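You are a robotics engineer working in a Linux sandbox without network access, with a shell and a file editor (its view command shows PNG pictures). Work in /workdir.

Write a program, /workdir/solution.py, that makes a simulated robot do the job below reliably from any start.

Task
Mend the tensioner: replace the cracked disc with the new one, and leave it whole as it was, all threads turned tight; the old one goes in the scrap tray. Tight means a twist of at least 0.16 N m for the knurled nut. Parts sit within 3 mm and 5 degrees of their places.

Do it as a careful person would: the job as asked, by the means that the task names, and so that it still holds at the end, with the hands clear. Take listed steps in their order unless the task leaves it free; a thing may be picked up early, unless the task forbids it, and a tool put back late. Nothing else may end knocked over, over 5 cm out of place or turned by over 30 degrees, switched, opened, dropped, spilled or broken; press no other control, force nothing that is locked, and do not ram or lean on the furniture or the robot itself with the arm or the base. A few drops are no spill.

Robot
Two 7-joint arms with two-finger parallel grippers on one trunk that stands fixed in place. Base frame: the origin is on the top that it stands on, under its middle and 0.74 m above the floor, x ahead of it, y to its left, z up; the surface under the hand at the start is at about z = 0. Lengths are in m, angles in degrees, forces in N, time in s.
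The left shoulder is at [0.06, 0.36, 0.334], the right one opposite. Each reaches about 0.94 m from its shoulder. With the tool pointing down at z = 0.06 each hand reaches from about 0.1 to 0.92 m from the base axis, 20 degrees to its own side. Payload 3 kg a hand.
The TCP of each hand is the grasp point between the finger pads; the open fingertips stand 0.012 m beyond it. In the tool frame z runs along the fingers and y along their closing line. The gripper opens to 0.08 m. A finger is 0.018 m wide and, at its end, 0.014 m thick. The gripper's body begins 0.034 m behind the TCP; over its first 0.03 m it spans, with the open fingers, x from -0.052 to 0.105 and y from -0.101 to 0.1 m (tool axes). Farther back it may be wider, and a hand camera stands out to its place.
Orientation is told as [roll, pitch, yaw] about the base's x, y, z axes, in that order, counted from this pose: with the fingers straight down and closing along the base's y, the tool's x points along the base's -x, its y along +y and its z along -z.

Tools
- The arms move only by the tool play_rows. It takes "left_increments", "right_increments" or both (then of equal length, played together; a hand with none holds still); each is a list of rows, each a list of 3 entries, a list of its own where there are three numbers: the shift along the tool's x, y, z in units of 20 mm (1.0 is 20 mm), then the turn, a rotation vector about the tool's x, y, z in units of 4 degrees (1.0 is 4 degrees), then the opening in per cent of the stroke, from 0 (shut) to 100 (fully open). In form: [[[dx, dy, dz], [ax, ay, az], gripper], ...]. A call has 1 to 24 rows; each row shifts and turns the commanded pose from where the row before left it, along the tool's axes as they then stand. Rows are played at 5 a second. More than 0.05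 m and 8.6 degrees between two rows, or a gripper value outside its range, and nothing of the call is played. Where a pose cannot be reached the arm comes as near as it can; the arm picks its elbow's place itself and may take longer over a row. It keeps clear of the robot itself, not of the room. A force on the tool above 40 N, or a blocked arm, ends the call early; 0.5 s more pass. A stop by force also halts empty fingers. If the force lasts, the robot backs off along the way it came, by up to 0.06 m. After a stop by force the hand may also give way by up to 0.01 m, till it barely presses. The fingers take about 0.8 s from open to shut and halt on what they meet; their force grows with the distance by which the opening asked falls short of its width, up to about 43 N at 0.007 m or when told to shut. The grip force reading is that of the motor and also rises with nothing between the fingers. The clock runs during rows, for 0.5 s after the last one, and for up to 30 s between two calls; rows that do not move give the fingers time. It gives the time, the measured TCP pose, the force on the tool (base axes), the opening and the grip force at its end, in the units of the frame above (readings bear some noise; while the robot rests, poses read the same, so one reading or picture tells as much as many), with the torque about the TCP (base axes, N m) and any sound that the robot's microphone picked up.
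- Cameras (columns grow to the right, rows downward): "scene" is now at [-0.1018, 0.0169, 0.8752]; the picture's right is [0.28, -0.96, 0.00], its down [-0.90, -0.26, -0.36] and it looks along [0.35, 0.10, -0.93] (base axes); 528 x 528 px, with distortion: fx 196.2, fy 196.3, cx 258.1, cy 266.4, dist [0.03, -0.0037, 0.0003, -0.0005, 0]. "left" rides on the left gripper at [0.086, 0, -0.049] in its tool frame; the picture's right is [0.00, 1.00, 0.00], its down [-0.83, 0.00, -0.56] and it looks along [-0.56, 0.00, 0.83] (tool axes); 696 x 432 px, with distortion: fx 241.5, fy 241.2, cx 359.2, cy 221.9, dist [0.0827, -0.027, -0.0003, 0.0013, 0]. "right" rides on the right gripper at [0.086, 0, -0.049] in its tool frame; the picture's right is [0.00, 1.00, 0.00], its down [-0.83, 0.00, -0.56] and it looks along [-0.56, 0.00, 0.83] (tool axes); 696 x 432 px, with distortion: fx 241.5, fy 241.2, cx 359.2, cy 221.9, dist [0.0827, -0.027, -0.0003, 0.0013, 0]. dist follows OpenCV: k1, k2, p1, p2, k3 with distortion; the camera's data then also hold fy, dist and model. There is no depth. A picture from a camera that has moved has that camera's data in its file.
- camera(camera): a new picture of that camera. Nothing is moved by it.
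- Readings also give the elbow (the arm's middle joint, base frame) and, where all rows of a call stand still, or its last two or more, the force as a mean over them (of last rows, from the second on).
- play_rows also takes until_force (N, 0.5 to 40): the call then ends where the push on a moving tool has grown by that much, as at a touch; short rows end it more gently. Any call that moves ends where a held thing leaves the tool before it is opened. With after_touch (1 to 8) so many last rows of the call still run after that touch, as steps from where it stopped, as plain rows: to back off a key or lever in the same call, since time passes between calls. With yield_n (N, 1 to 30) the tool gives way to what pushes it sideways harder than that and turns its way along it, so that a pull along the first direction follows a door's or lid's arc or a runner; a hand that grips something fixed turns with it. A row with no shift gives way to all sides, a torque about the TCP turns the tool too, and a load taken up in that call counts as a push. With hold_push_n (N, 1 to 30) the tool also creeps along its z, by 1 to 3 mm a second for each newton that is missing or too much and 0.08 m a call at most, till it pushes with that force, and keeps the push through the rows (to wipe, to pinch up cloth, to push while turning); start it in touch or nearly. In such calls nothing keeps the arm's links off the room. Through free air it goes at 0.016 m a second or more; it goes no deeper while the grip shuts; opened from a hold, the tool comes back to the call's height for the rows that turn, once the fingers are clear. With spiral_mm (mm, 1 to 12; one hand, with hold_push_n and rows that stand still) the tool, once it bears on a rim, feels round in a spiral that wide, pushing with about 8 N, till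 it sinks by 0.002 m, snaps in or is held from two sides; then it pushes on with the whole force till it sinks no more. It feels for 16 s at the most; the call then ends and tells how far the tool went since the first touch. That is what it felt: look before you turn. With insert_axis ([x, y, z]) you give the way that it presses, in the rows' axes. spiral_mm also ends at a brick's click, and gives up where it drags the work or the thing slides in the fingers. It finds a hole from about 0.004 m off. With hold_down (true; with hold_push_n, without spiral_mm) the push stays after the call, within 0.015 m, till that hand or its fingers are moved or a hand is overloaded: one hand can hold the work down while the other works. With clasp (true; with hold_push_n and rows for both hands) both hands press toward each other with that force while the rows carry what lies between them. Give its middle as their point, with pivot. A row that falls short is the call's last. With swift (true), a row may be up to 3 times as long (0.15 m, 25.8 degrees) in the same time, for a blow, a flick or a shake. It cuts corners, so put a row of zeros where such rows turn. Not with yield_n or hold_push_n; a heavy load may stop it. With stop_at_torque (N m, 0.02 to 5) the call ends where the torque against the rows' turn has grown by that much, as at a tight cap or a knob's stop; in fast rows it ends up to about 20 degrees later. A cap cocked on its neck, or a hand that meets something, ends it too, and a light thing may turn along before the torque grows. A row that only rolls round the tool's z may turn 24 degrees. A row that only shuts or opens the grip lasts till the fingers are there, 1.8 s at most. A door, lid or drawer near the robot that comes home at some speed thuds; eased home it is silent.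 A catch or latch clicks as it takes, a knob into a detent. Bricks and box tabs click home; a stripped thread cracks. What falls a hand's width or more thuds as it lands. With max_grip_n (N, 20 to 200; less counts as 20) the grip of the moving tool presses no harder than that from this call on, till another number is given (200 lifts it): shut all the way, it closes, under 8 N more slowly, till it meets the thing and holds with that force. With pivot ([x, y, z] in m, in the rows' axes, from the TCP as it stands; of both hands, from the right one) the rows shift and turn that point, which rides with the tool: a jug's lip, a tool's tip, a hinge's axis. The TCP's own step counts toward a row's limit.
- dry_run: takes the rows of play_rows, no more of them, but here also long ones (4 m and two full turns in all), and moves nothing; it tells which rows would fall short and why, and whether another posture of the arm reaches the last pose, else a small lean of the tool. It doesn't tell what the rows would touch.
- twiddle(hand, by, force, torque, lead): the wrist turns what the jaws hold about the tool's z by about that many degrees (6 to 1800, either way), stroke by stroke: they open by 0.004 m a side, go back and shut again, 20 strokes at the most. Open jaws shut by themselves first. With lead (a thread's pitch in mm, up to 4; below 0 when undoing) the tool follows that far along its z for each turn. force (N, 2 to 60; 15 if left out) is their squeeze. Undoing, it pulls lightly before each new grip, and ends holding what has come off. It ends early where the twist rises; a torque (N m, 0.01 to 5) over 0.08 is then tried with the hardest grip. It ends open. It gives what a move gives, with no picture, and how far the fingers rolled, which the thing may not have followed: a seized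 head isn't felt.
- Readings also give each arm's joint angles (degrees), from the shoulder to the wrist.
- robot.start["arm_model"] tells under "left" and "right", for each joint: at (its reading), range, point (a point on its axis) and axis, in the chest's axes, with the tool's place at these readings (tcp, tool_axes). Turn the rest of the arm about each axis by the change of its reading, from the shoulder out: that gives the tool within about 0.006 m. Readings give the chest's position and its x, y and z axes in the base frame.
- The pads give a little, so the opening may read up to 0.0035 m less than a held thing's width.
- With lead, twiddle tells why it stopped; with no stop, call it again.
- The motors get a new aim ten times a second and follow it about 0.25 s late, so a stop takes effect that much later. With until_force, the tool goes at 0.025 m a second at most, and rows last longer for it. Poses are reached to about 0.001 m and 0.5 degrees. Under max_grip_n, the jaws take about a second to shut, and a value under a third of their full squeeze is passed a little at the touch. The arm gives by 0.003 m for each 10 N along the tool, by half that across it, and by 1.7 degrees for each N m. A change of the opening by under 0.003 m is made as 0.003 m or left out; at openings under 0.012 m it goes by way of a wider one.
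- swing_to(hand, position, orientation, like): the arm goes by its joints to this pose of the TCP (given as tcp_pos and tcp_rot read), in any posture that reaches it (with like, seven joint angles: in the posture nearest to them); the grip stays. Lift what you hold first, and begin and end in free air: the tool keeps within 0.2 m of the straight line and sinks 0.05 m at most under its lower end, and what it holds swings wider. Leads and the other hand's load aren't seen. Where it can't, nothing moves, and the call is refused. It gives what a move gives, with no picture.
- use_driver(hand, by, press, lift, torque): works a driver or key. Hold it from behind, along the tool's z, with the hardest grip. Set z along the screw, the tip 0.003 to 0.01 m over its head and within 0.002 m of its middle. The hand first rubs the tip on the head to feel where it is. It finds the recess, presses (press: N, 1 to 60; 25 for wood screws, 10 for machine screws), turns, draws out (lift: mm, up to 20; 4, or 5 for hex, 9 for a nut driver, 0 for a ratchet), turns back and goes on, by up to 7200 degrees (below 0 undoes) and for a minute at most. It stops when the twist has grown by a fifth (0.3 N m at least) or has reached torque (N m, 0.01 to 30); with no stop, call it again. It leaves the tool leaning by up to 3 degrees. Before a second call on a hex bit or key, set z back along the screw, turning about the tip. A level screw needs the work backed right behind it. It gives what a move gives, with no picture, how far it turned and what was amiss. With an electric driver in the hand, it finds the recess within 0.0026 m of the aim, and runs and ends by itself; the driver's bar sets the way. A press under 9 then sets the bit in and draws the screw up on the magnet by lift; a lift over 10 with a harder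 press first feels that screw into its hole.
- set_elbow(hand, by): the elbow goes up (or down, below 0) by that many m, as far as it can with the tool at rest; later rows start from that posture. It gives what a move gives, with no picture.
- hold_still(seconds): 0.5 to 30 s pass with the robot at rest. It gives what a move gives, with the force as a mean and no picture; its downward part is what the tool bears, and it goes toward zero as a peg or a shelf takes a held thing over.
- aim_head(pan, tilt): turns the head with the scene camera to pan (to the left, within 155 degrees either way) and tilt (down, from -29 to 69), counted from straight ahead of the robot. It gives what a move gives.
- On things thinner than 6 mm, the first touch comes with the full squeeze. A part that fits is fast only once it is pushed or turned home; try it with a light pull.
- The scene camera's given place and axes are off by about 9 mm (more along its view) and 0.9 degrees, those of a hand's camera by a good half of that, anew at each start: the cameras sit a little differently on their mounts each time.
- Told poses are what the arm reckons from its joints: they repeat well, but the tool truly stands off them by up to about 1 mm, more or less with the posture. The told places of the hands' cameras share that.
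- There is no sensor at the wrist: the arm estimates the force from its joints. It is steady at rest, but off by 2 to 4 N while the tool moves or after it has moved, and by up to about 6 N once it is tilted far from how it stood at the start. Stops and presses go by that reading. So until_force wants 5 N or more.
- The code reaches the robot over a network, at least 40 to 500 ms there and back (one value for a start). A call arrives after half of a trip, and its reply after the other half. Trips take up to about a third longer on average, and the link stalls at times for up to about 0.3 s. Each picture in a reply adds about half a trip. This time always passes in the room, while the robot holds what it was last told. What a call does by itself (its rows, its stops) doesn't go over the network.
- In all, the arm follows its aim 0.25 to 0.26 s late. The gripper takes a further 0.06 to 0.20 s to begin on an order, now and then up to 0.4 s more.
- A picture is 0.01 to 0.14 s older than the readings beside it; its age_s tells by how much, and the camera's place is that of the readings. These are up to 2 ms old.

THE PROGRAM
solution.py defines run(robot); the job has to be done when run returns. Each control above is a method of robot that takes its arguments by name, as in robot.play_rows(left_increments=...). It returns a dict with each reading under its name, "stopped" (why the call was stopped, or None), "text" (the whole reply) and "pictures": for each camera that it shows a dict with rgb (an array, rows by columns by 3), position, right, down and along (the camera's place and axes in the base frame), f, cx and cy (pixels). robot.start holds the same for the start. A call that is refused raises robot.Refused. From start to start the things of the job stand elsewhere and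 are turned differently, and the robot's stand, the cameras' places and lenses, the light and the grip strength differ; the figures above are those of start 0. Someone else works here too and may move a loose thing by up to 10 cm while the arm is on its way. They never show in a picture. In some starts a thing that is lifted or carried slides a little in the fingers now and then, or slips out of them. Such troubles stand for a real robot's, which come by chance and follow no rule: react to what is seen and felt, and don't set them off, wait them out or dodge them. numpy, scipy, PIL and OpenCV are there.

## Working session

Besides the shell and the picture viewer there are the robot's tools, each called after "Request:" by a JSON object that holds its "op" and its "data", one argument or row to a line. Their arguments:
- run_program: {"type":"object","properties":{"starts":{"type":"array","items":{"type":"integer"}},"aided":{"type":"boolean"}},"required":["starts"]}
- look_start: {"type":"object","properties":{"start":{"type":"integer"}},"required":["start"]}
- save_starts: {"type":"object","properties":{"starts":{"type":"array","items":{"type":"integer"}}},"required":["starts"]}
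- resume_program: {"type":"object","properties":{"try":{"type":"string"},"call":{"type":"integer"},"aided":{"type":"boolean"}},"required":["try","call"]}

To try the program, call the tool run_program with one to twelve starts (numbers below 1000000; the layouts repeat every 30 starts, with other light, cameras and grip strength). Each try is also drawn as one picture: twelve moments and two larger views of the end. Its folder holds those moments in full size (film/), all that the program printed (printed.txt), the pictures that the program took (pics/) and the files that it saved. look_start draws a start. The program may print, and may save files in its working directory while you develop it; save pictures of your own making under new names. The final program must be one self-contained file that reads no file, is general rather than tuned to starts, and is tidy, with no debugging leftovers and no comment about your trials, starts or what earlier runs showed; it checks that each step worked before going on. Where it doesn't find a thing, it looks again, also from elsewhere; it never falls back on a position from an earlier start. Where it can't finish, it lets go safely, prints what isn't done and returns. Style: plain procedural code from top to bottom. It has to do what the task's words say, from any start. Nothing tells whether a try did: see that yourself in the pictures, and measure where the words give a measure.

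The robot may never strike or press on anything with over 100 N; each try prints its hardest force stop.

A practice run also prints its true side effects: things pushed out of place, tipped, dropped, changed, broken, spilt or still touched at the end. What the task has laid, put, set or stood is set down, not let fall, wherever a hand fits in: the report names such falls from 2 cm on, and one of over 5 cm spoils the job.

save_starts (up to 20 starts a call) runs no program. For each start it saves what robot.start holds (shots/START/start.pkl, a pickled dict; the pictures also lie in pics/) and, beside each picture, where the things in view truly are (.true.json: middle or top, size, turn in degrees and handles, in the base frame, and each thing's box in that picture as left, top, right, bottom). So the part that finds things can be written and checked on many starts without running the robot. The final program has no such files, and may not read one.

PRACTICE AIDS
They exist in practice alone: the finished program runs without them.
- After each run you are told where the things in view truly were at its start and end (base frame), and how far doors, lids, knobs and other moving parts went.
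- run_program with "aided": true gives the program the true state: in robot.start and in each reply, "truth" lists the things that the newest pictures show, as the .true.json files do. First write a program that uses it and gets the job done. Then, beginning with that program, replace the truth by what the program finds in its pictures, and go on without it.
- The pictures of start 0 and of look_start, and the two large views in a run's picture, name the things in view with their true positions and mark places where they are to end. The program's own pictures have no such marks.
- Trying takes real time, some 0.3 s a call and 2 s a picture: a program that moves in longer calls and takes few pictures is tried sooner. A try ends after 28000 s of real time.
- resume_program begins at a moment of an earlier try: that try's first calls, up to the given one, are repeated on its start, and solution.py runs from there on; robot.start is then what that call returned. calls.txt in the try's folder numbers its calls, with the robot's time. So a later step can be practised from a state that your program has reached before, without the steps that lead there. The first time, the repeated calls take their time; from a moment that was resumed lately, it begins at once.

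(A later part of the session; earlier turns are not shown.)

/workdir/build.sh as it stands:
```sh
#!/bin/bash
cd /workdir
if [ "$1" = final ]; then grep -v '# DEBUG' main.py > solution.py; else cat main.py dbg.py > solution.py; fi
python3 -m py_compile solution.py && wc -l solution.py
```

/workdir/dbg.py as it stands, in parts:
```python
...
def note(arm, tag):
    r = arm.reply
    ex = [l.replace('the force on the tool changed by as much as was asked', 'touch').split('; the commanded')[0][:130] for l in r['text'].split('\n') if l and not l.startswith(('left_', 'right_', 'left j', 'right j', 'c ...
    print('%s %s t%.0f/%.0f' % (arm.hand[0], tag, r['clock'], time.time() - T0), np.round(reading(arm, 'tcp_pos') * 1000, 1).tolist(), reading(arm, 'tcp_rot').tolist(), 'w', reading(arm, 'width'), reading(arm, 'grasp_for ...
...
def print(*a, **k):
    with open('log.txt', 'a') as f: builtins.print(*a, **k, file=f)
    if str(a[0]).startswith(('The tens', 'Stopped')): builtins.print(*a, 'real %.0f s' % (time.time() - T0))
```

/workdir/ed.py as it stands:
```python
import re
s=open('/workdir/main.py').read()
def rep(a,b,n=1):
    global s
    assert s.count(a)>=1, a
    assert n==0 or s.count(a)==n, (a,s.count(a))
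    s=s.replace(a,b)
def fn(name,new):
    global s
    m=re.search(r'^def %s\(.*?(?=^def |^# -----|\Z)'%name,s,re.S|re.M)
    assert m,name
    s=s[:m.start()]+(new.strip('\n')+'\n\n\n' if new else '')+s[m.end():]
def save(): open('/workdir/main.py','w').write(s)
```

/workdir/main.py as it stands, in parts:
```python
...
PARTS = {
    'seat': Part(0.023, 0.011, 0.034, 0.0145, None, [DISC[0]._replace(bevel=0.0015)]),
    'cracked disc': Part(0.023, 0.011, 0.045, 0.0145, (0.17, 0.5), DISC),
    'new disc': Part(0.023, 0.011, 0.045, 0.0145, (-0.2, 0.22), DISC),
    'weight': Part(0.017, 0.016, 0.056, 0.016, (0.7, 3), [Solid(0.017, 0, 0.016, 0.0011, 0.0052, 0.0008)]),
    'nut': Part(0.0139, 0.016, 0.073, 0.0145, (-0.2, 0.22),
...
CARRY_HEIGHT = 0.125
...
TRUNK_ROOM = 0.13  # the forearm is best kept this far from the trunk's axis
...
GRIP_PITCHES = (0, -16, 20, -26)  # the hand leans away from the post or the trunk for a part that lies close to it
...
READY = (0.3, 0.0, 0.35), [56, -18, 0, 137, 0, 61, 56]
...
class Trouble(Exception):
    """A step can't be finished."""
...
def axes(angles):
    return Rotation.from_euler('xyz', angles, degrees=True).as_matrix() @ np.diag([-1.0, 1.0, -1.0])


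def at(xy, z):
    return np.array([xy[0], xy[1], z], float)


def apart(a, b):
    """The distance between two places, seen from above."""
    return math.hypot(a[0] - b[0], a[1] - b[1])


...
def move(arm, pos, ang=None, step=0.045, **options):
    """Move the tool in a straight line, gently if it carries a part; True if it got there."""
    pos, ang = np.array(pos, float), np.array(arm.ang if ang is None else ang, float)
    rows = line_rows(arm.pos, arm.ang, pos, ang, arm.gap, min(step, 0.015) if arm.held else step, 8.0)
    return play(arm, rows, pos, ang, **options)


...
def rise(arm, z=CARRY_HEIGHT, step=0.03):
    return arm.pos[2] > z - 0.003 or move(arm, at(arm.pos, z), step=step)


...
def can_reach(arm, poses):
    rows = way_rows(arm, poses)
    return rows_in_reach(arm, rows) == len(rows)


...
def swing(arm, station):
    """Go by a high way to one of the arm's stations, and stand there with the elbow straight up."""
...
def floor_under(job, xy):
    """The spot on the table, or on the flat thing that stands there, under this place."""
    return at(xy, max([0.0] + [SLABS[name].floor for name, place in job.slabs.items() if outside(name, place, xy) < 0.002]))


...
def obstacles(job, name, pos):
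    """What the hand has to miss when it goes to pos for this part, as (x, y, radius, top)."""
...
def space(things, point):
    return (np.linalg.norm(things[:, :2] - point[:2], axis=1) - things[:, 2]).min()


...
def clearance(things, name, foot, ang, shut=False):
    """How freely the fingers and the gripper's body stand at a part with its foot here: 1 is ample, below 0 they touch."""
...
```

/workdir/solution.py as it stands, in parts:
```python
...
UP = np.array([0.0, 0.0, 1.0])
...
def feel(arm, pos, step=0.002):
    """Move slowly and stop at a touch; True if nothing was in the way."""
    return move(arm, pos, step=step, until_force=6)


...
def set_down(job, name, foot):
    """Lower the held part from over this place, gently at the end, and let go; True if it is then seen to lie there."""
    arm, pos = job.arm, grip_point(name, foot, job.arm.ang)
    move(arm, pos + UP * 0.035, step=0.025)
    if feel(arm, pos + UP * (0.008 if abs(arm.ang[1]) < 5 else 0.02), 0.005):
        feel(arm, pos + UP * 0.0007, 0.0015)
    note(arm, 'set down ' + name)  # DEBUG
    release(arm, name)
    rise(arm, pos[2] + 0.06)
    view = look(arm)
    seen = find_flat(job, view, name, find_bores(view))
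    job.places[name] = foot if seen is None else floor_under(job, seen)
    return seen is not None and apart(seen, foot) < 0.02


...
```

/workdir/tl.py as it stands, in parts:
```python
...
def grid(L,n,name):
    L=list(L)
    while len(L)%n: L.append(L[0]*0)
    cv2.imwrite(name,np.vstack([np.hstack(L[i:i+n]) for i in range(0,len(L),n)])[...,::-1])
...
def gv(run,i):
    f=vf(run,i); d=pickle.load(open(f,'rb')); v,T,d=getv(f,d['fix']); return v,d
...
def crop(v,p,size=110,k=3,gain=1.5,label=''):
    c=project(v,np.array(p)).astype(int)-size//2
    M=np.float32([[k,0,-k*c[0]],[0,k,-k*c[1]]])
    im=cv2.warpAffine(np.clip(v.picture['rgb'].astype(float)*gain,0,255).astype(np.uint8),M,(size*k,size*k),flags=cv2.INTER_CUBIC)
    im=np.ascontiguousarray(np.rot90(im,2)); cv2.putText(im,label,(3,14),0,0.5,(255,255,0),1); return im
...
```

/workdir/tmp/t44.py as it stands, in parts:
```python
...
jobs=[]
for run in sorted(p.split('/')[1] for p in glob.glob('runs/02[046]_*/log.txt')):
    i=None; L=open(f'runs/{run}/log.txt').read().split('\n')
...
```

```bash
cd /workdir && for f in runs/*/log.txt; do awk -v f=$f '/pressed weight/{w=1} /INJECT/{inj=1} /SLIPPED/{ if (!inj) real=real " " $3 (w?"(late)":""); else if (w && $3=="nut") real=real " INJ-nut(late)"; inj=0 } END{ if (real) print f, real }' $f; done | sed 's/runs\///; s/\/log.txt//'; ls runs | sed 's/_start.*//' | uniq -c | tr '\n' ' '
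```

```text
018_start31  nut nut(late)
020_start3  cracked nut(late)
020_start9  nut
024_start3  nut(late) nut(late)
024_start6  nut(late) nut(late) INJ-nut(late) nut(late)
024_start7  weight
026_start11  nut(late) nut(late) nut(late)
026_start14  cracked
026_start25  weight weight nut(late)
028_start11  weight
028_start12  weight weight weight cracked cracked
028_start22  nut cracked cracked cracked
029_start12  weight
030_start1  nut
030_start13  nut weight INJ-nut(late) INJ-nut(late)
030_start14  nut
030_start9  weight
      1 002       1 004       1 005       1 006       1 007       3 008       1 009       1 010       1 011       1 012       1 013       3 014       1 015      12 016       2 017       8 018       6 019       8 020       1 021       1 022       1 023       8 024       1 025       8 026       1 027       8 028       6 029      10 030 
```

```bash
cd /workdir && cat > tmp/t42.py <<'E'
__name__='x'
exec(open('/workdir/tmp/t29.py').read())
import glob
L=[]
c=(0.304,0.056,0.026)
for i in (12,13,14,15,16,17,18,19,20):
    v,d=gv('030_start7',i); L.append(crop(v,c,size=200,k=2,label='%d'%i))
grid(L,5,'tmp/a.png')
E
python3 tmp/t42.py; grep -A40 INJECT runs/030_start7/log.txt | grep "^  v\|find\|askew\|slab base" | head -30
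```

```text
  v13 t173 [336.0, 68.0, 125.0] 0
  v14 t177 [280.0, -0.0, 350.0] 0
   slab base 0.87 [0.334 0.066 0.75 ]
   find nut 3 0.84 [305.   56.8  34. ] 180
  v15 t188 [304.0, 57.0, 125.0] -160
   find nut 19 0.55 [315.6 -25.9  16. ] 180
   askew nut ['0.00/19', '0.00/21', '0.00/22']
  v16 t202 [281.0, 1.0, 350.0] 0
   slab base 0.87 [0.334 0.066 0.75 ]
  v17 t210 [315.0, -26.0, 124.0] 90
   find nut 25 0.77 [304.5  57.   34. ] 180
  v18 t218 [280.0, 0.0, 350.0] 0
   slab base 0.86 [0.334 0.066 0.75 ]
  v19 t228 [304.0, 57.0, 126.0] -160
   find nut 17 0.56 [310.  -26.1   0. ] 0
   askew nut ['0.00/20', '0.00/36', '0.00/41']
  v20 t242 [280.0, 0.0, 351.0] 0
   slab base 0.88 [0.334 0.066 0.785]
  v21 t248 [309.0, -26.0, 125.0] 50
   find nut 42 0.79 [305.1  57.7  34. ] 180
  v22 t255 [280.0, -1.0, 350.0] 0
   slab base 0.88 [0.336 0.068 0.785]
```

View /workdir/tmp/a.png

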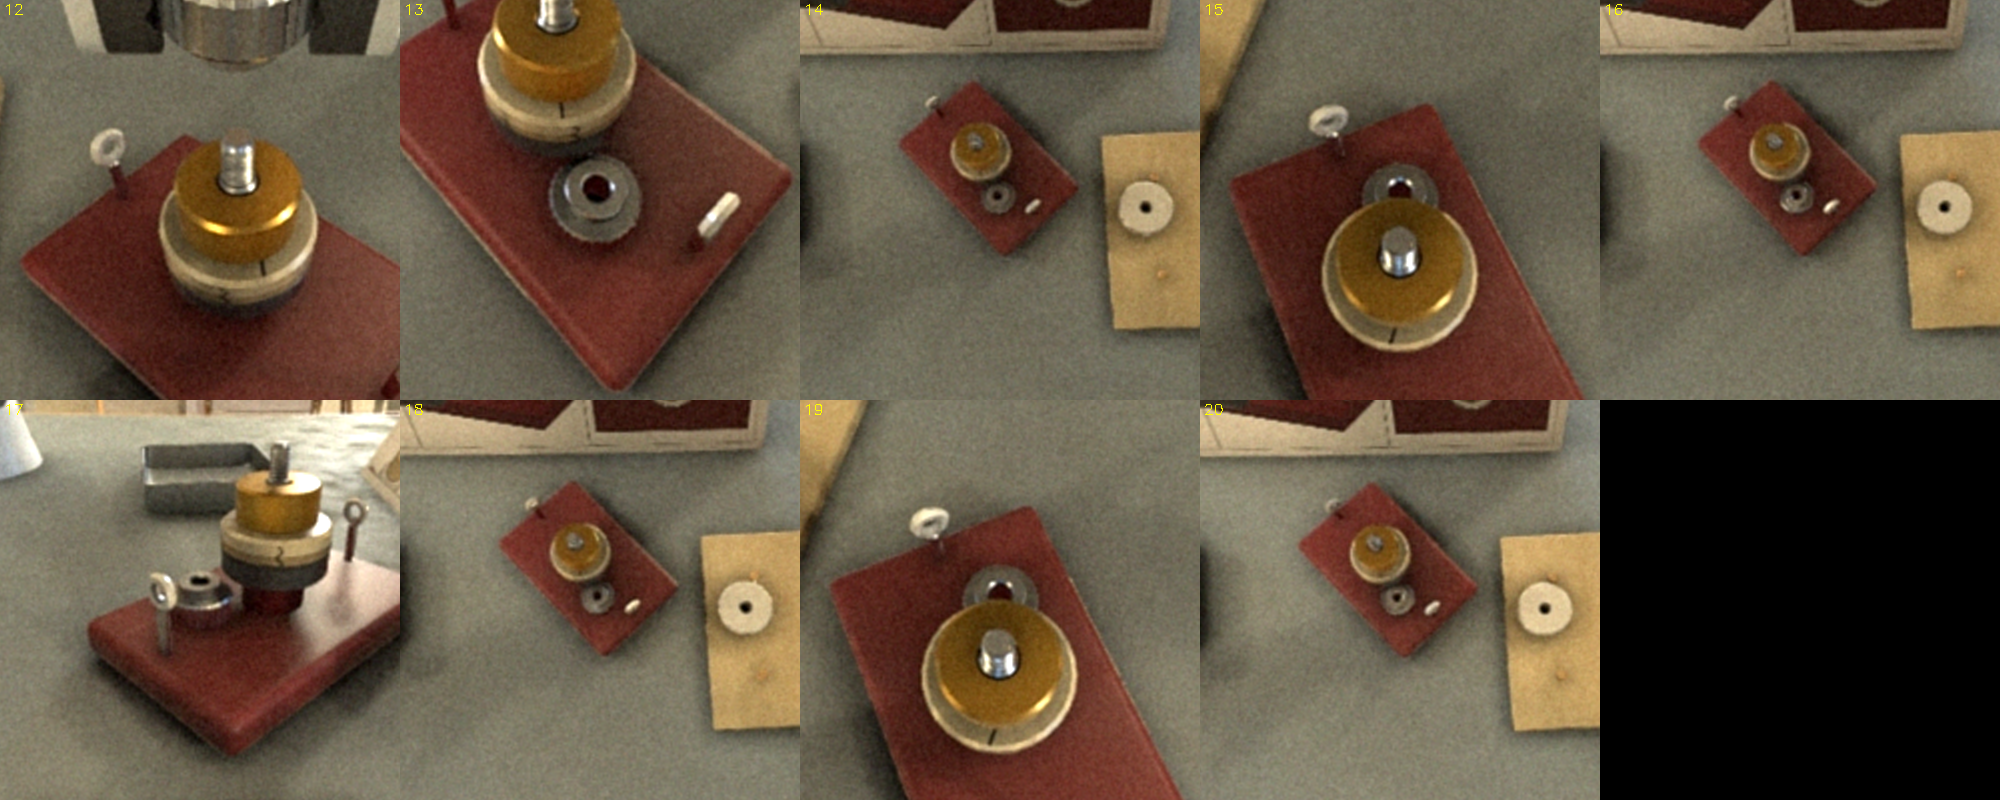

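```bash
cd /workdir && cat > tmp/t43.py <<'E'
exec(open('/workdir/main.py').read())
for name,onp in (('nut',{'weight','cracked disc'}),('weight',{'cracked disc'}),('cracked disc',set())):
    job=SimpleNamespace(slabs={'base':np.array([0.3,0,0.0])},walls=np.zeros((0,4)),places={},on_post=onp)
    r=PARTS[name].radius
    print(name)
    for d in (r+0.018,r+0.024,r+0.032,r+0.042):
        line=''
        for th in (0,15,30,45,60,75,90):
            u=np.array([math.cos(math.radians(th)),math.sin(math.radians(th)),0])
            foot=floor_under(job,np.array([0.3,0,0])+d*u)
            things=obstacles(job,name,foot)
            if space(things[things[:,3]==0.053],foot)<r-0.002 or foot[2]==0: line+='       -      '; continue
            best={True:-9,False:-9}
            for p in GRIP_PITCHES:
                for y in range(0,360,10):
                    hid=bool(axes((0,p,y))[:,0]@-u>0.7)
                    best[hid]=max(best[hid],clearance(things,name,foot,(0,p,y)))
            line+='  %5.2f/%5.2f '%(best[False],best[True])
        print('%2.0f'%(d*1000),line)
E
python3 tmp/t43.py
```

```text
nut
32   -0.05/ 0.09   -0.19/-0.04   -0.28/-0.12   -0.43/-0.30   -0.33/-0.17   -0.19/-0.04   -0.05/ 0.09 
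38    0.32/ 0.49   -0.07/ 0.12   -0.15/ 0.01   -0.27/-0.09    0.05/ 0.23    0.18/ 0.36    0.32/ 0.49 
46        -        -0.00/ 0.17   -0.02/ 0.02    0.27/ 0.17    0.58/ 0.51    0.71/ 0.48    0.71/ 0.51 
56        -             -         0.40/ 0.24    0.58/ 0.43        -             -             -      
weight
35    0.25/ 0.40    0.08/ 0.25   -0.02/ 0.10   -0.12/-0.22   -0.02/ 0.10    0.08/ 0.25    0.25/ 0.40 
41    0.64/ 0.59    0.25/ 0.16    0.15/ 0.04    0.00/-0.10    0.32/ 0.46    0.47/ 0.60    0.64/ 0.59 
49        -             -         0.15/ 0.12    0.59/ 0.49    0.76/ 0.51        -             -      
59        -             -         0.65/ 0.46    1.00/ 0.93        -             -             -      
cracked disc
41        -             -        -0.09/ 0.04   -0.16/-0.12    0.34/ 0.39    0.71/ 0.58    0.71/ 0.58 
47        -             -         0.03/ 0.07    0.40/ 0.26    0.56/ 0.48    0.71/ 0.53        -      
55        -             -         0.35/ 0.25    0.64/ 0.45        -             -             -      
65        -             -         0.76/ 0.67    1.00/ 0.90        -             -             -      
```

```bash
cd /workdir && python3 - <<'E'
exec(open('/workdir/ed.py').read())
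fn('hover','''
def hover(job, name, foot, pitches=(0,), bearing=None, shut=False):
    """Bring the hand over a place for the part's foot, turned to have the most room down there or across a bearing."""
    arm, things, to_post = job.arm, obstacles(job, name, foot), job.slabs['base'][:2] - foot[:2]
    beside_post = 0.025 < np.linalg.norm(to_post) < 0.09 and not shut

    def cost(ang):
        frame, room = axes(ang), clearance(things, name, foot, ang, shut)
        hidden = beside_post and frame[:2, 0] @ to_post > 0.65 * np.linalg.norm(to_post)
        at_trunk = max(TRUNK_ROOM - apart(foot - 0.3 * frame[:, 2], (0, 0)), 0)
        drawbacks = max(0.25 - room, 0) + abs(ang[1]) / 100 + 0.6 * hidden + 5 * at_trunk
        return round(drawbacks, 6), not -35 < -arm.side * ang[2] < 185, abs(ang[2]) / 2000 - room

    turns = np.arange(-60.0, 300, 10) if bearing is None else (60 - arm.side * bearing) % 180 + np.array([-60, 120])
    attitudes = sorted(((0, pitch, -arm.side * turn) for pitch in pitches for turn in turns), key=cost)
    rise(arm)
    for _ in range(2):
        heights = np.clip(arm.pos[2], CARRY_HEIGHT, 0.3), CARRY_HEIGHT, foot[2] + PARTS[name].grip
        for ang in attitudes:
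            way = [(at(foot, z), ang) for z in heights]
            if can_reach(arm, way) and move(arm, *way[0]) and (arm.pos[2] < CARRY_HEIGHT + 0.003 or move(arm, *way[1])):
                note(arm, 'hover %s clear %.2f' % (name, clearance(things, name, foot, ang, shut)))  # DEBUG
                return
        swing(arm, READY)
    raise Trouble('the hand could not get over the place of the ' + name)
''')
save()
E
grep -h "closed on weight" -A2 runs/030_start9/log.txt | head -3 | cut -c1-100; grep -h "set down" runs/030_start*/log.txt | sed -E 's/ t[0-9]+\/[0-9]+ \[[^,]*,[^,]*,//; s/ w .* F / F /' | cut -c1-110 | sort | head -60
```

```text
l closed on weight t209/414 [133.8, -61.9, 71.0] [-0.1, 0.2, -0.1] w 0.0329 43.0 F [1.2, 1.2, -0.2] 
l SLIPPED weight t212/422 [133.4, -61.6, 125.7] [-0.1, 0.2, -0.1] w 0.0274 0.2 F [0.8, 0.6, -1.5] ['
  v15 t214 [134.0, -62.0, 126.0] 0
l set down cracked disc 19.4] [0.0, -0.1, -50.1] F [0.0, -0.2, -0.4] 
l set down new disc 14.7] [-0.2, 0.4, -0.1] F [-0.7, -1.3, 1.8] ['stopped in row 5 (left hand): touch']
l set down new disc 23.8] [0.0, 0.2, -0.2] F [-0.1, -1.0, 0.6] ['stopped in row 6 (left hand): touch']
l set down nut 14.5] [0.0, -0.2, 0.1] F [0.3, -0.3, 0.4] 
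l set down nut 15.0] [0.0, -0.1, 0.2] F [-1.5, -2.1, 5.1] 
l set down nut 15.1] [-0.1, -0.2, -0.2] F [-0.3, 0.6, -0.2] 
l set down nut 15.3] [-0.3, -0.1, 0.1] F [-0.3, 0.1, 0.0] 
l set down nut 20.1] [0.1, 0.0, 0.0] F [-1.8, -1.5, 1.6] ['stopped in row 4 (left hand): touch']
l set down weight 16.4] [-0.1, 0.1, 0.0] F [-0.4, -0.8, 0.2] 
l set down weight 16.7] [0.0, -0.2, -0.1] F [1.2, 0.0, -2.9] ['stops so far: 1, the hardest at 40 N', 'stopped
l set down weight 16.9] [0.1, 0.2, -10.1] F [0.8, -0.7, -1.0] 
l set down weight 22.5] [0.3, 30.3, -89.6] F [-1.5, 1.6, 5.4] 
r set down cracked disc 19.0] [0.3, -0.2, 60.0] F [-0.2, -0.2, 0.2] 
r set down cracked disc 19.1] [-0.1, -0.2, 29.7] F [-1.6, -0.1, -0.7] 
r set down cracked disc 19.2] [-0.1, 0.1, -30.2] F [-0.1, 0.3, -0.2] 
r set down cracked disc 19.3] [-0.2, 0.1, 40.0] F [0.8, -2.2, 2.0] 
r set down cracked disc 19.5] [-0.1, 0.1, 30.1] F [2.1, 1.6, 1.8] 
r set down cracked disc 19.7] [-0.1, 0.0, 29.9] F [0.0, -2.3, 3.3] ['stops so far: 1, the hardest at 40 N']
r set down cracked disc 19.7] [-0.2, -0.3, 60.1] F [0.2, 0.6, 0.3] 
r set down cracked disc 20.3] [-0.2, 30.0, -0.4] F [0.3, -2.4, -1.0] 
r set down cracked disc 20.6] [0.0, 29.0, 169.8] F [2.1, -0.1, -0.6] 
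r set down cracked disc 20.8] [-0.1, 30.1, 20.0] F [1.2, 0.5, -0.7] 
r set down nut 14.2] [0.2, 0.3, -0.2] F [0.9, -0.9, -2.2] 
r set down nut 14.4] [0.1, -0.1, 0.3] F [0.7, -1.1, 0.4] 
r set down nut 14.7] [0.1, 0.1, 0.1] F [-0.1, -0.9, 0.1] 
r set down nut 14.9] [0.2, 0.0, 0.0] F [0.3, -0.4, 1.4] 
r set down nut 15.0] [-0.3, -0.2, 0.1] F [1.1, 0.2, 0.1] 
r set down nut 18.5] [0.0, 20.2, 179.9] F [0.7, 0.0, 1.2] 
r set down weight 16.1] [0.2, 0.3, 0.1] F [-0.8, 0.7, -1.5] 
r set down weight 16.4] [0.1, 0.2, 0.3] F [-0.7, 0.6, -1.6] 
r set down weight 16.5] [-0.1, 0.0, 0.3] F [-1.7, 0.0, -2.2] 
r set down weight 16.5] [0.1, -0.1, 10.1] F [-0.4, -1.0, 0.5] 
r set down weight 17.1] [0.1, 0.1, 10.0] F [0.1, -0.8, -1.9] 
r set down weight 19.9] [-0.2, -15.0, 50.2] F [0.6, -0.9, 1.9] 
```

```bash
cd /workdir && python3 - <<'E'
exec(open('/workdir/ed.py').read())
rep('''        feel(arm, pos + UP * 0.0007, 0.0015)
''','''        feel(arm, pos + UP * 0.002, 0.0015)
''')
save()
E
for r in 020_start3 026_start25 026_start11 024_start3; do echo $r; tail -1 runs/$r/calls.txt; grep "SLIPPED\|The tens\|Stopped\|set down nut\|pressed nut" runs/$r/log.txt | cut -c1-60; done; echo "def run(robot): pass" > solution.py
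```

```text
020_start3
451 702.2 s swing_to
l set down nut t208/592 [170.3, 0.3, 17.2] [-0.1, 0.1, 0.3] 
l SLIPPED weight t232/646 [232.8, 34.0, 124.8] [-0.3, -0.4, 
l SLIPPED weight t255/690 [215.0, 74.6, 124.8] [0.0, 0.0, -2
l SLIPPED cracked disc t307/785 [280.8, -74.2, 113.2] [-0.2,
r SLIPPED weight t441/1026 [249.4, 67.7, 124.5] [0.2, -0.3, 
r SLIPPED nut t502/1136 [169.8, 1.0, 66.8] [0.0, -0.1, 0.1] 
l set down nut t560/1268 [170.3, 0.2, 14.0] [0.0, 0.0, 0.2] 
l pressed nut to 0.0804 t593/1341 [281.4, -74.3, 94.9] [0.2,
The tensioner is mended, its nut is tight, and the cracked d
026_start25
476 832.2 s swing_to
l SLIPPED nut t195/468 [395.7, -0.9, 125.6] [0.3, -0.1, 3.9]
l set down nut t232/535 [411.1, 0.2, 14.7] [0.1, -0.1, -0.2]
l SLIPPED weight t258/590 [304.5, -33.8, 125.0] [0.1, 0.0, 0
l SLIPPED weight t284/633 [287.9, -27.1, 97.7] [0.2, 0.3, 17
l SLIPPED weight t303/666 [288.2, -26.7, 110.4] [0.0, 0.2, 1
l SLIPPED weight t473/946 [302.1, -33.6, 124.5] [-0.3, -0.1,
l SLIPPED nut t560/1074 [410.1, 1.4, 81.7] [0.1, 0.1, -0.1] 
r set down nut t649/1162 [410.9, 0.1, 14.2] [0.0, -0.2, 0.1]
l pressed nut to 0.0804 t698/1246 [224.2, -3.5, 94.8] [0.0, 
The tensioner is mended, its nut is tight, and the cracked d
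026_start11
529 844.9 s swing_to
l SLIPPED nut t178/437 [235.8, -31.5, 124.7] [0.2, -0.3, 40.
l SLIPPED nut t244/653 [155.3, -29.7, 124.7] [0.0, -0.1, 0.1
l set down nut t268/699 [155.2, -30.4, 14.6] [0.0, 0.4, 0.1]
l SLIPPED weight t292/748 [213.6, -0.8, 124.6] [-0.2, -0.4, 
l SLIPPED nut t582/1180 [214.4, -31.4, 124.2] [0.2, 0.0, 0.0
l SLIPPED nut t613/1226 [194.5, -28.2, 92.5] [-0.1, -16.1, 1
l set down nut t655/1289 [154.4, -29.9, 16.8] [-0.1, -15.1, 
l SLIPPED nut t679/1320 [154.0, -30.6, 158.7] [-0.2, -0.1, -
l pressed nut to 0.0805 t719/1376 [262.2, -31.4, 94.7] [-0.2
The tensioner is mended, its nut is tight, and the cracked d
024_start3
411 682.0 s swing_to
l set down nut t215/680 [172.2, 0.5, 15.3] [-0.1, -0.1, 0.2]
l SLIPPED weight t238/742 [220.9, 36.7, 125.0] [0.1, -0.1, -
l SLIPPED weight t264/793 [199.6, 75.7, 124.7] [-0.2, 0.1, 0
r SLIPPED weight t441/1102 [226.4, 25.2, 125.2] [0.3, -0.1, 
r SLIPPED nut t504/1217 [169.8, 0.2, 173.2] [0.2, -0.1, 0.3]
r SLIPPED nut t525/1253 [160.8, -19.4, 64.5] [-0.2, -0.1, -0
r pressed nut to 0.0804 t556/1311 [281.5, -73.8, 95.2] [0.1,
The tensioner is mended, its nut is tight, and the cracked d
```

Request:
{"op": "resume_program", "data": {
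  "try": "024_start3",
  "call": 411,
  "aided": true
}}

```text
start 3: the program ran to its end; ended at 682 s after 0 calls; force stops 0; side effects: none; picture: runs/031_start3/film.png
truly, at the start (base frame, m): tensioner base middle [0.282, -0.074, 0.043], turned -115.0 degrees; disc middle [0.317, -0.306, 0.014], turned -42.0 degrees; brass weight middle [0.282, -0.074, 0.064], turned -115.0 degrees; knurled nut middle [0.282, -0.074, 0.081], turned -115.0 degrees; cracked disc middle [0.282, -0.074, 0.05], turned -115.0 degrees; scrap tin top [0.322, 0.145, 0.004], turned -83.0 degrees; tensioner leaflet middle [0.574, -0.148, 0.133], turned -103.0 degrees; tensioner parts board middle [0.322, -0.282, 0.008], turned -86.0 degrees
truly, at the end (base frame, m): tensioner base middle [0.281, -0.074, 0.043], turned -115.0 degrees; disc middle [0.281, -0.075, 0.05], turned -32.0 degrees; brass weight middle [0.282, -0.074, 0.064], turned -56.0 degrees; knurled nut middle [0.281, -0.074, 0.081], turned -80.0 degrees; cracked disc middle [0.319, 0.144, 0.01], turned -156.0 degrees; scrap tin top [0.322, 0.145, 0.004], turned -83.0 degrees
```

```bash
cd /workdir && cp main.py old/main_v4.py && ./build.sh final && awk 'length > 130 {print FILENAME": "FNR": "length}' solution.py; grep -n -i "debug\|print(\|trial\|start [0-9]\|open(" solution.py; python3 -m pyflakes solution.py 2>&1 | head; python3 - <<'E'
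import ast,re
s=open('/workdir/solution.py').read()
t=ast.parse(s)
names=[n.name for n in t.body if isinstance(n,(ast.FunctionDef,ast.ClassDef))]+[x.id for n in t.body if isinstance(n,ast.Assign) for tg in n.targets for x in ast.walk(tg) if isinstance(x,ast.Name)]
print([n for n in names if len(re.findall(r'\b%s\b'%n,s))<2])
print(max(len(l) for l in s.split('\n')))
E
```

```text
1280 solution.py
444:    def adopt(trial):
446:            view.fix = (trial * scale)[:6]
447:        return upright(at((trial * scale)[6:], 0))
449:    def errors(trial):
450:        pose = adopt(trial)
451:        return np.concatenate([misfit(edges, pose) * edges.weights for edges in found] + [0.5 * trial[:6]])
574:def is_open(job, view, name, spot):
585:    for bore in [bore for bore in bores if is_open(job, view, name, bore)][:20]:
601:        likely = has_colour(view, job.arm.table, name, pose) and is_open(job, view, name, middle(name, pose))
631:    changes = [point for point in changes if point[0] < FINGERS_SEEN_AT and is_open(job, view, name, point)]
1276:        print('The tensioner is mended, its nut is tight, and the cracked disc lies in the scrap tray.')
1278:        print('Stopped: %s. Not done: %s.' % (trouble, '; '.join(step[0] for step in steps)))
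python3.13: No module named pyflakes
[]
129
```

```bash
cd /workdir && sed -i '/def fit_mount/,/return views\[0\].fix/ s/\btrial\b/guess/g' main.py && ./build.sh final && sed -n '/def fit_mount/,/return views\[0\].fix/p' solution.py && md5sum solution.py && cp solution.py old/solution_v4.py
```

```text
1280 solution.py
def fit_mount(views, solids, poses):
    """The correction of the camera's mount under which all views agree on one place of the thing, and that place."""
    scale = np.array([0.005] * 3 + [0.01] * 3 + [0.005] * 2)
    values = np.r_[views[0].fix, np.mean(poses, axis=0)[:2]] / scale

    def adopt(guess):
        for view in views:
            view.fix = (guess * scale)[:6]
        return upright(at((guess * scale)[6:], 0))

    def errors(guess):
        pose = adopt(guess)
        return np.concatenate([misfit(edges, pose) * edges.weights for edges in found] + [0.5 * guess[:6]])

    for reach in (3, 2.5, 2):
        found = [find_edges(view, solids, pose, reach) for view, pose in zip(views, poses)]
        values = least_squares(errors, values, loss='soft_l1', f_scale=0.4).x
        poses = [adopt(values)] * len(views)
    return views[0].fix, poses[0]
445b1ad00eac29f001e47a87158e80bc  solution.py
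```

Request:
{"op": "run_program", "data": {
  "starts": [40,41,42,43,44,45,46,47,48,49]
}}

```text
start 40: the program ran to its end; ended at 484 s after 294 calls; force stops 0; side effects: none; picture: runs/032_start40/film.png
truly, at the start (base frame, m): tensioner base middle [0.422, -0.027, 0.043], turned -97.0 degrees; seat plate middle [0.422, -0.027, 0.039], turned -97.0 degrees; disc middle [0.341, -0.181, 0.014], turned 85.0 degrees; brass weight middle [0.422, -0.027, 0.064], turned -97.0 degrees; knurled nut middle [0.422, -0.027, 0.081], turned -97.0 degrees; cracked disc middle [0.422, -0.027, 0.05], turned -97.0 degrees; scrap tin top [0.332, 0.148, 0.004], turned -83.0 degrees; tensioner parts board middle [0.313, -0.255, 0.008], turned -95.0 degrees; tensioner leaflet middle [0.619, -0.005, 0.133], turned -88.0 degrees; scrap tray middle [0.332, 0.148, 0.013], turned -83.0 degrees
truly, at the end (base frame, m): tensioner base middle [0.421, -0.027, 0.043], turned -97.0 degrees; seat plate middle [0.421, -0.027, 0.039], turned -97.0 degrees; disc middle [0.421, -0.027, 0.05], turned 135.0 degrees; brass weight middle [0.421, -0.027, 0.064], turned -97.0 degrees; knurled nut middle [0.421, -0.027, 0.081], turned -110.0 degrees; cracked disc middle [0.329, 0.149, 0.01], turned -147.0 degrees; scrap tin top [0.332, 0.148, 0.004], turned -83.0 degrees
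The tensioner is mended, its nut is tight, and the cracked disc lies in the scrap tray.

start 41: the program ran to its end; ended at 601 s after 329 calls; force stops 0; side effects: none; picture: runs/032_start41/film.png
truly, at the start (base frame, m): tensioner base middle [0.264, -0.032, 0.043], turned -81.0 degrees; disc middle [0.237, -0.174, 0.014], turned -82.0 degrees; brass weight middle [0.264, -0.032, 0.064], turned -81.0 degrees; knurled nut middle [0.264, -0.032, 0.081], turned -81.0 degrees; cracked disc middle [0.264, -0.032, 0.05], turned -81.0 degrees; scrap tin top [0.237, 0.157, 0.004], turned -102.0 degrees; tensioner leaflet middle [0.479, 0.025, 0.133], turned -94.0 degrees; tensioner parts board middle [0.221, -0.224, 0.008], turned -92.0 degrees
truly, at the end (base frame, m): tensioner base middle [0.263, -0.031, 0.043], turned -81.0 degrees; seat plate middle [0.263, -0.031, 0.039], turned -81.0 degrees; disc middle [0.263, -0.031, 0.05], turned -102.0 degrees; brass weight middle [0.263, -0.031, 0.064], turned -80.0 degrees; knurled nut middle [0.263, -0.031, 0.081], turned 36.0 degrees; cracked disc middle [0.236, 0.155, 0.01], turned -41.0 degrees; scrap tin top [0.237, 0.157, 0.004], turned -102.0 degrees
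The tensioner is mended, its nut is tight, and the cracked disc lies in the scrap tray.

start 42: the program ran to its end; ended at 643 s after 371 calls; force stops 0; side effects: none; picture: runs/032_start42/film.png
truly, at the start (base frame, m): tensioner base middle [0.377, 0.04, 0.043], turned -56.0 degrees; disc middle [0.345, -0.192, 0.014], turned 91.0 degrees; brass weight middle [0.377, 0.04, 0.064], turned -56.0 degrees; knurled nut middle [0.377, 0.04, 0.081], turned -56.0 degrees; cracked disc middle [0.377, 0.04, 0.05], turned -56.0 degrees; scrap tin top [0.353, 0.274, 0.004], turned -115.0 degrees; tensioner leaflet middle [0.595, -0.008, 0.133], turned -89.0 degrees; scrap tray middle [0.353, 0.274, 0.013], turned -115.0 degrees
truly, at the end (base frame, m): tensioner base middle [0.377, 0.04, 0.043], turned -56.0 degrees; seat plate middle [0.377, 0.04, 0.039], turned -58.0 degrees; disc middle [0.377, 0.04, 0.05], turned 90.0 degrees; brass weight middle [0.377, 0.04, 0.064], turned -46.0 degrees; knurled nut middle [0.377, 0.04, 0.081], turned 161.0 degrees; cracked disc middle [0.35, 0.273, 0.01], turned -47.0 degrees; scrap tin top [0.353, 0.274, 0.004], turned -115.0 degrees
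The tensioner is mended, its nut is tight, and the cracked disc lies in the scrap tray.

start 43: the program ran to its end; ended at 555 s after 288 calls; force stops 0; side effects: none; picture: runs/032_start43/film.png
truly, at the start (base frame, m): tensioner base middle [0.235, 0.125, 0.043], turned -87.0 degrees; disc middle [0.385, -0.125, 0.014], turned -174.0 degrees; brass weight middle [0.235, 0.125, 0.064], turned -87.0 degrees; knurled nut middle [0.235, 0.125, 0.081], turned -87.0 degrees; cracked disc middle [0.235, 0.125, 0.05], turned -87.0 degrees; scrap tin top [0.303, 0.353, 0.004], turned -66.0 degrees; tensioner leaflet middle [0.599, 0.106, 0.133], turned -85.0 degrees; scrap tray middle [0.303, 0.353, 0.013], turned -66.0 degrees; tensioner parts board middle [0.348, -0.108, 0.008], turned -105.0 degrees
truly, at the end (base frame, m): tensioner base middle [0.235, 0.125, 0.043], turned -87.0 degrees; seat plate middle [0.235, 0.125, 0.039], turned -87.0 degrees; disc middle [0.234, 0.125, 0.05], turned 116.0 degrees; brass weight middle [0.234, 0.125, 0.064], turned -88.0 degrees; knurled nut middle [0.235, 0.125, 0.081], turned -75.0 degrees; cracked disc middle [0.301, 0.352, 0.01], turned -68.0 degrees; scrap tin top [0.303, 0.353, 0.004], turned -66.0 degrees; scrap tray middle [0.303, 0.353, 0.013], turned -66.0 degrees
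The tensioner is mended, its nut is tight, and the cracked disc lies in the scrap tray.

start 44: the program ran to its end; ended at 473 s after 273 calls; force stops 0; side effects: none; picture: runs/032_start44/film.png
truly, at the start (base frame, m): tensioner base middle [0.199, 0.111, 0.043], turned -65.0 degrees; disc middle [0.315, -0.096, 0.014], turned -1.0 degrees; brass weight middle [0.199, 0.111, 0.064], turned -65.0 degrees; knurled nut middle [0.199, 0.111, 0.081], turned -65.0 degrees; cracked disc middle [0.199, 0.111, 0.05], turned -65.0 degrees; scrap tin top [0.346, 0.256, 0.004], turned -88.0 degrees; tensioner leaflet middle [0.574, 0.142, 0.133], turned -102.0 degrees; scrap tray middle [0.346, 0.256, 0.013], turned -88.0 degrees; tensioner parts board middle [0.313, -0.1, 0.008], turned -97.0 degrees
truly, at the end (base frame, m): tensioner base middle [0.199, 0.111, 0.043], turned -65.0 degrees; disc middle [0.199, 0.111, 0.05], turned -1.0 degrees; brass weight middle [0.198, 0.111, 0.064], turned -65.0 degrees; knurled nut middle [0.199, 0.111, 0.081], turned -42.0 degrees; cracked disc middle [0.345, 0.256, 0.01], turned -25.0 degrees; scrap tin top [0.346, 0.256, 0.004], turned -88.0 degrees
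The tensioner is mended, its nut is tight, and the cracked disc lies in the scrap tray.

start 45: the program ran to its end; ended at 509 s after 296 calls; force stops 0; side effects: none; picture: runs/032_start45/film.png
truly, at the start (base frame, m): tensioner base middle [0.326, 0.008, 0.043], turned -108.0 degrees; disc middle [0.333, -0.143, 0.014], turned -121.0 degrees; brass weight middle [0.326, 0.008, 0.064], turned -108.0 degrees; knurled nut middle [0.326, 0.008, 0.081], turned -108.0 degrees; cracked disc middle [0.326, 0.008, 0.05], turned -108.0 degrees; scrap tin top [0.328, 0.197, 0.004], turned -101.0 degrees; tensioner leaflet middle [0.575, -0.102, 0.133], turned -80.0 degrees; tensioner parts board middle [0.302, -0.227, 0.008], turned -89.0 degrees
truly, at the end (base frame, m): tensioner base middle [0.323, 0.006, 0.043], turned -108.0 degrees; seat plate middle [0.323, 0.007, 0.039], turned -108.0 degrees; disc middle [0.322, 0.006, 0.05], turned -95.0 degrees; brass weight middle [0.323, 0.006, 0.064], turned -107.0 degrees; knurled nut middle [0.323, 0.006, 0.081], turned -114.0 degrees; cracked disc middle [0.325, 0.196, 0.01], turned -98.0 degrees; scrap tin top [0.328, 0.197, 0.004], turned -101.0 degrees
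The tensioner is mended, its nut is tight, and the cracked disc lies in the scrap tray.

start 46: the program ran to its end; ended at 509 s after 293 calls; force stops 0; side effects: none; picture: runs/032_start46/film.png
truly, at the start (base frame, m): tensioner base middle [0.406, 0.021, 0.043], turned -113.0 degrees; seat plate middle [0.406, 0.021, 0.039], turned -113.0 degrees; disc middle [0.301, -0.181, 0.014], turned 129.0 degrees; brass weight middle [0.406, 0.021, 0.064], turned -113.0 degrees; knurled nut middle [0.406, 0.021, 0.081], turned -113.0 degrees; cracked disc middle [0.406, 0.021, 0.05], turned -113.0 degrees; scrap tin top [0.281, 0.211, 0.004], turned -90.0 degrees; tensioner leaflet middle [0.615, -0.005, 0.133], turned -93.0 degrees; scrap tray middle [0.281, 0.211, 0.013], turned -90.0 degrees; tensioner parts board middle [0.314, -0.207, 0.008], turned -67.0 degrees
truly, at the end (base frame, m): tensioner base middle [0.405, 0.021, 0.043], turned -113.0 degrees; seat plate middle [0.405, 0.022, 0.039], turned -113.0 degrees; disc middle [0.405, 0.021, 0.05], turned 129.0 degrees; brass weight middle [0.405, 0.021, 0.064], turned -113.0 degrees; knurled nut middle [0.405, 0.021, 0.081], turned -134.0 degrees; cracked disc middle [0.278, 0.209, 0.01], turned -83.0 degrees; scrap tin top [0.281, 0.211, 0.004], turned -90.0 degrees
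The tensioner is mended, its nut is tight, and the cracked disc lies in the scrap tray.

start 47: the program ran to its end; ended at 546 s after 285 calls; force stops 0; side effects: none; picture: runs/032_start47/film.png
truly, at the start (base frame, m): tensioner base middle [0.397, 0.031, 0.043], turned -61.0 degrees; seat plate middle [0.397, 0.031, 0.039], turned -61.0 degrees; disc middle [0.233, -0.129, 0.014], turned 104.0 degrees; brass weight middle [0.397, 0.031, 0.064], turned -61.0 degrees; knurled nut middle [0.397, 0.031, 0.081], turned -61.0 degrees; cracked disc middle [0.397, 0.031, 0.05], turned -61.0 degrees; scrap tin top [0.326, 0.276, 0.004], turned -107.0 degrees; tensioner leaflet middle [0.617, 0.028, 0.133], turned -92.0 degrees; scrap tray middle [0.326, 0.276, 0.013], turned -107.0 degrees
truly, at the end (base frame, m): tensioner base middle [0.397, 0.031, 0.043], turned -61.0 degrees; seat plate middle [0.397, 0.031, 0.039], turned -61.0 degrees; disc middle [0.396, 0.031, 0.05], turned 104.0 degrees; brass weight middle [0.396, 0.031, 0.064], turned -67.0 degrees; knurled nut middle [0.397, 0.031, 0.081], turned -72.0 degrees; cracked disc middle [0.326, 0.277, 0.01], turned -41.0 degrees; scrap tin top [0.326, 0.276, 0.004], turned -107.0 degrees
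The tensioner is mended, its nut is tight, and the cracked disc lies in the scrap tray.

start 48: the program ran to its end; ended at 488 s after 277 calls; force stops 0; side effects: none; picture: runs/032_start48/film.png
truly, at the start (base frame, m): tensioner base middle [0.276, 0.042, 0.043], turned -113.0 degrees; disc middle [0.33, -0.214, 0.014], turned -54.0 degrees; brass weight middle [0.276, 0.042, 0.064], turned -113.0 degrees; knurled nut middle [0.276, 0.042, 0.081], turned -113.0 degrees; cracked disc middle [0.276, 0.042, 0.05], turned -113.0 degrees; scrap tin top [0.324, 0.259, 0.004], turned -82.0 degrees; tensioner leaflet middle [0.577, 0.108, 0.133], turned -97.0 degrees; scrap tray middle [0.324, 0.259, 0.013], turned -82.0 degrees; tensioner parts board middle [0.319, -0.208, 0.008], turned -114.0 degrees
truly, at the end (base frame, m): tensioner base middle [0.276, 0.043, 0.043], turned -113.0 degrees; seat plate middle [0.276, 0.043, 0.039], turned -113.0 degrees; disc middle [0.275, 0.043, 0.05], turned 46.0 degrees; brass weight middle [0.275, 0.043, 0.064], turned -112.0 degrees; knurled nut middle [0.276, 0.043, 0.081], turned -115.0 degrees; cracked disc middle [0.321, 0.26, 0.01], turned -153.0 degrees; scrap tin top [0.324, 0.259, 0.004], turned -82.0 degrees
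The tensioner is mended, its nut is tight, and the cracked disc lies in the scrap tray.

start 49: the program ran to its end; ended at 511 s after 291 calls; force stops 0; side effects: none; picture: runs/032_start49/film.png
truly, at the start (base frame, m): tensioner base middle [0.273, 0.01, 0.043], turned -77.0 degrees; disc middle [0.362, -0.193, 0.014], turned -51.0 degrees; brass weight middle [0.273, 0.01, 0.064], turned -77.0 degrees; knurled nut middle [0.273, 0.01, 0.081], turned -77.0 degrees; cracked disc middle [0.273, 0.01, 0.05], turned -77.0 degrees; scrap tin top [0.28, 0.214, 0.004], turned -107.0 degrees; tensioner leaflet middle [0.603, 0.114, 0.133], turned -96.0 degrees; scrap tray middle [0.28, 0.214, 0.013], turned -107.0 degrees; tensioner parts board middle [0.377, -0.212, 0.008], turned -93.0 degrees
truly, at the end (base frame, m): tensioner base middle [0.273, 0.01, 0.043], turned -77.0 degrees; seat plate middle [0.273, 0.01, 0.039], turned -76.0 degrees; disc middle [0.273, 0.01, 0.05], turned -61.0 degrees; brass weight middle [0.273, 0.01, 0.064], turned -75.0 degrees; knurled nut middle [0.273, 0.01, 0.081], turned -86.0 degrees; cracked disc middle [0.279, 0.214, 0.01], turned -36.0 degrees; scrap tin top [0.28, 0.214, 0.004], turned -107.0 degrees
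The tensioner is mended, its nut is tight, and the cracked disc lies in the scrap tray.
```

```bash
cd /workdir && ls runs/032_start45 runs/032_start45/film runs/032_start45/pics | head -70; python3 - <<'E'
import glob
from PIL import Image, ImageDraw
tiles=[]
for s in range(40,50):
    pics=sorted(glob.glob(f'/workdir/runs/032_start{s}/pics/*.png'))
    row=[]
    for p in pics[-2:]:
        im=Image.open(p).convert('RGB').crop((200,120,520,400)); ImageDraw.Draw(im).text((4,4),f'{s} {p.split("/")[-1]}',fill='yellow'); row.append(im)
    tiles+=row
W,H=tiles[0].size
out=Image.new('RGB',(W*6,H*4))
for i,t in enumerate(tiles): out.paste(t,((i%6)*W,(i//6)*H))
out.save('/workdir/tmp/a.png')
E
```

```text
runs/032_start45:
calls.txt
film
film.png
pics
printed.txt
solution.py

runs/032_start45/film:
00_0s.png
01_28s.png
02_55s.png
03_80s.png
04_106s.png
05_138s.png
06_172s.png
07_214s.png
08_267s.png
09_332s.png
10_416s.png
11_509s.png

runs/032_start45/pics:
000_left.json
000_left.png
000_right.json
000_right.png
000_scene.json
000_scene.png
013_left.json
013_left.png
023_left.json
023_left.png
026_left.json
026_left.png
030_left.json
030_left.png
034_left.json
034_left.png
045_right.json
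045_right.png
055_right.json
055_right.png
058_right.json
058_right.png
062_right.json
062_right.png
066_right.json
066_right.png
072_right.json
072_right.png
101_right.json
101_right.png
111_right.json
111_right.png
117_right.json
117_right.png
126_right.json
126_right.png
136_right.json
136_right.png
141_right.json
141_right.png
153_right.json
153_right.png
157_right.json
157_right.png
166_right.json
166_right.png
177_left.json
```

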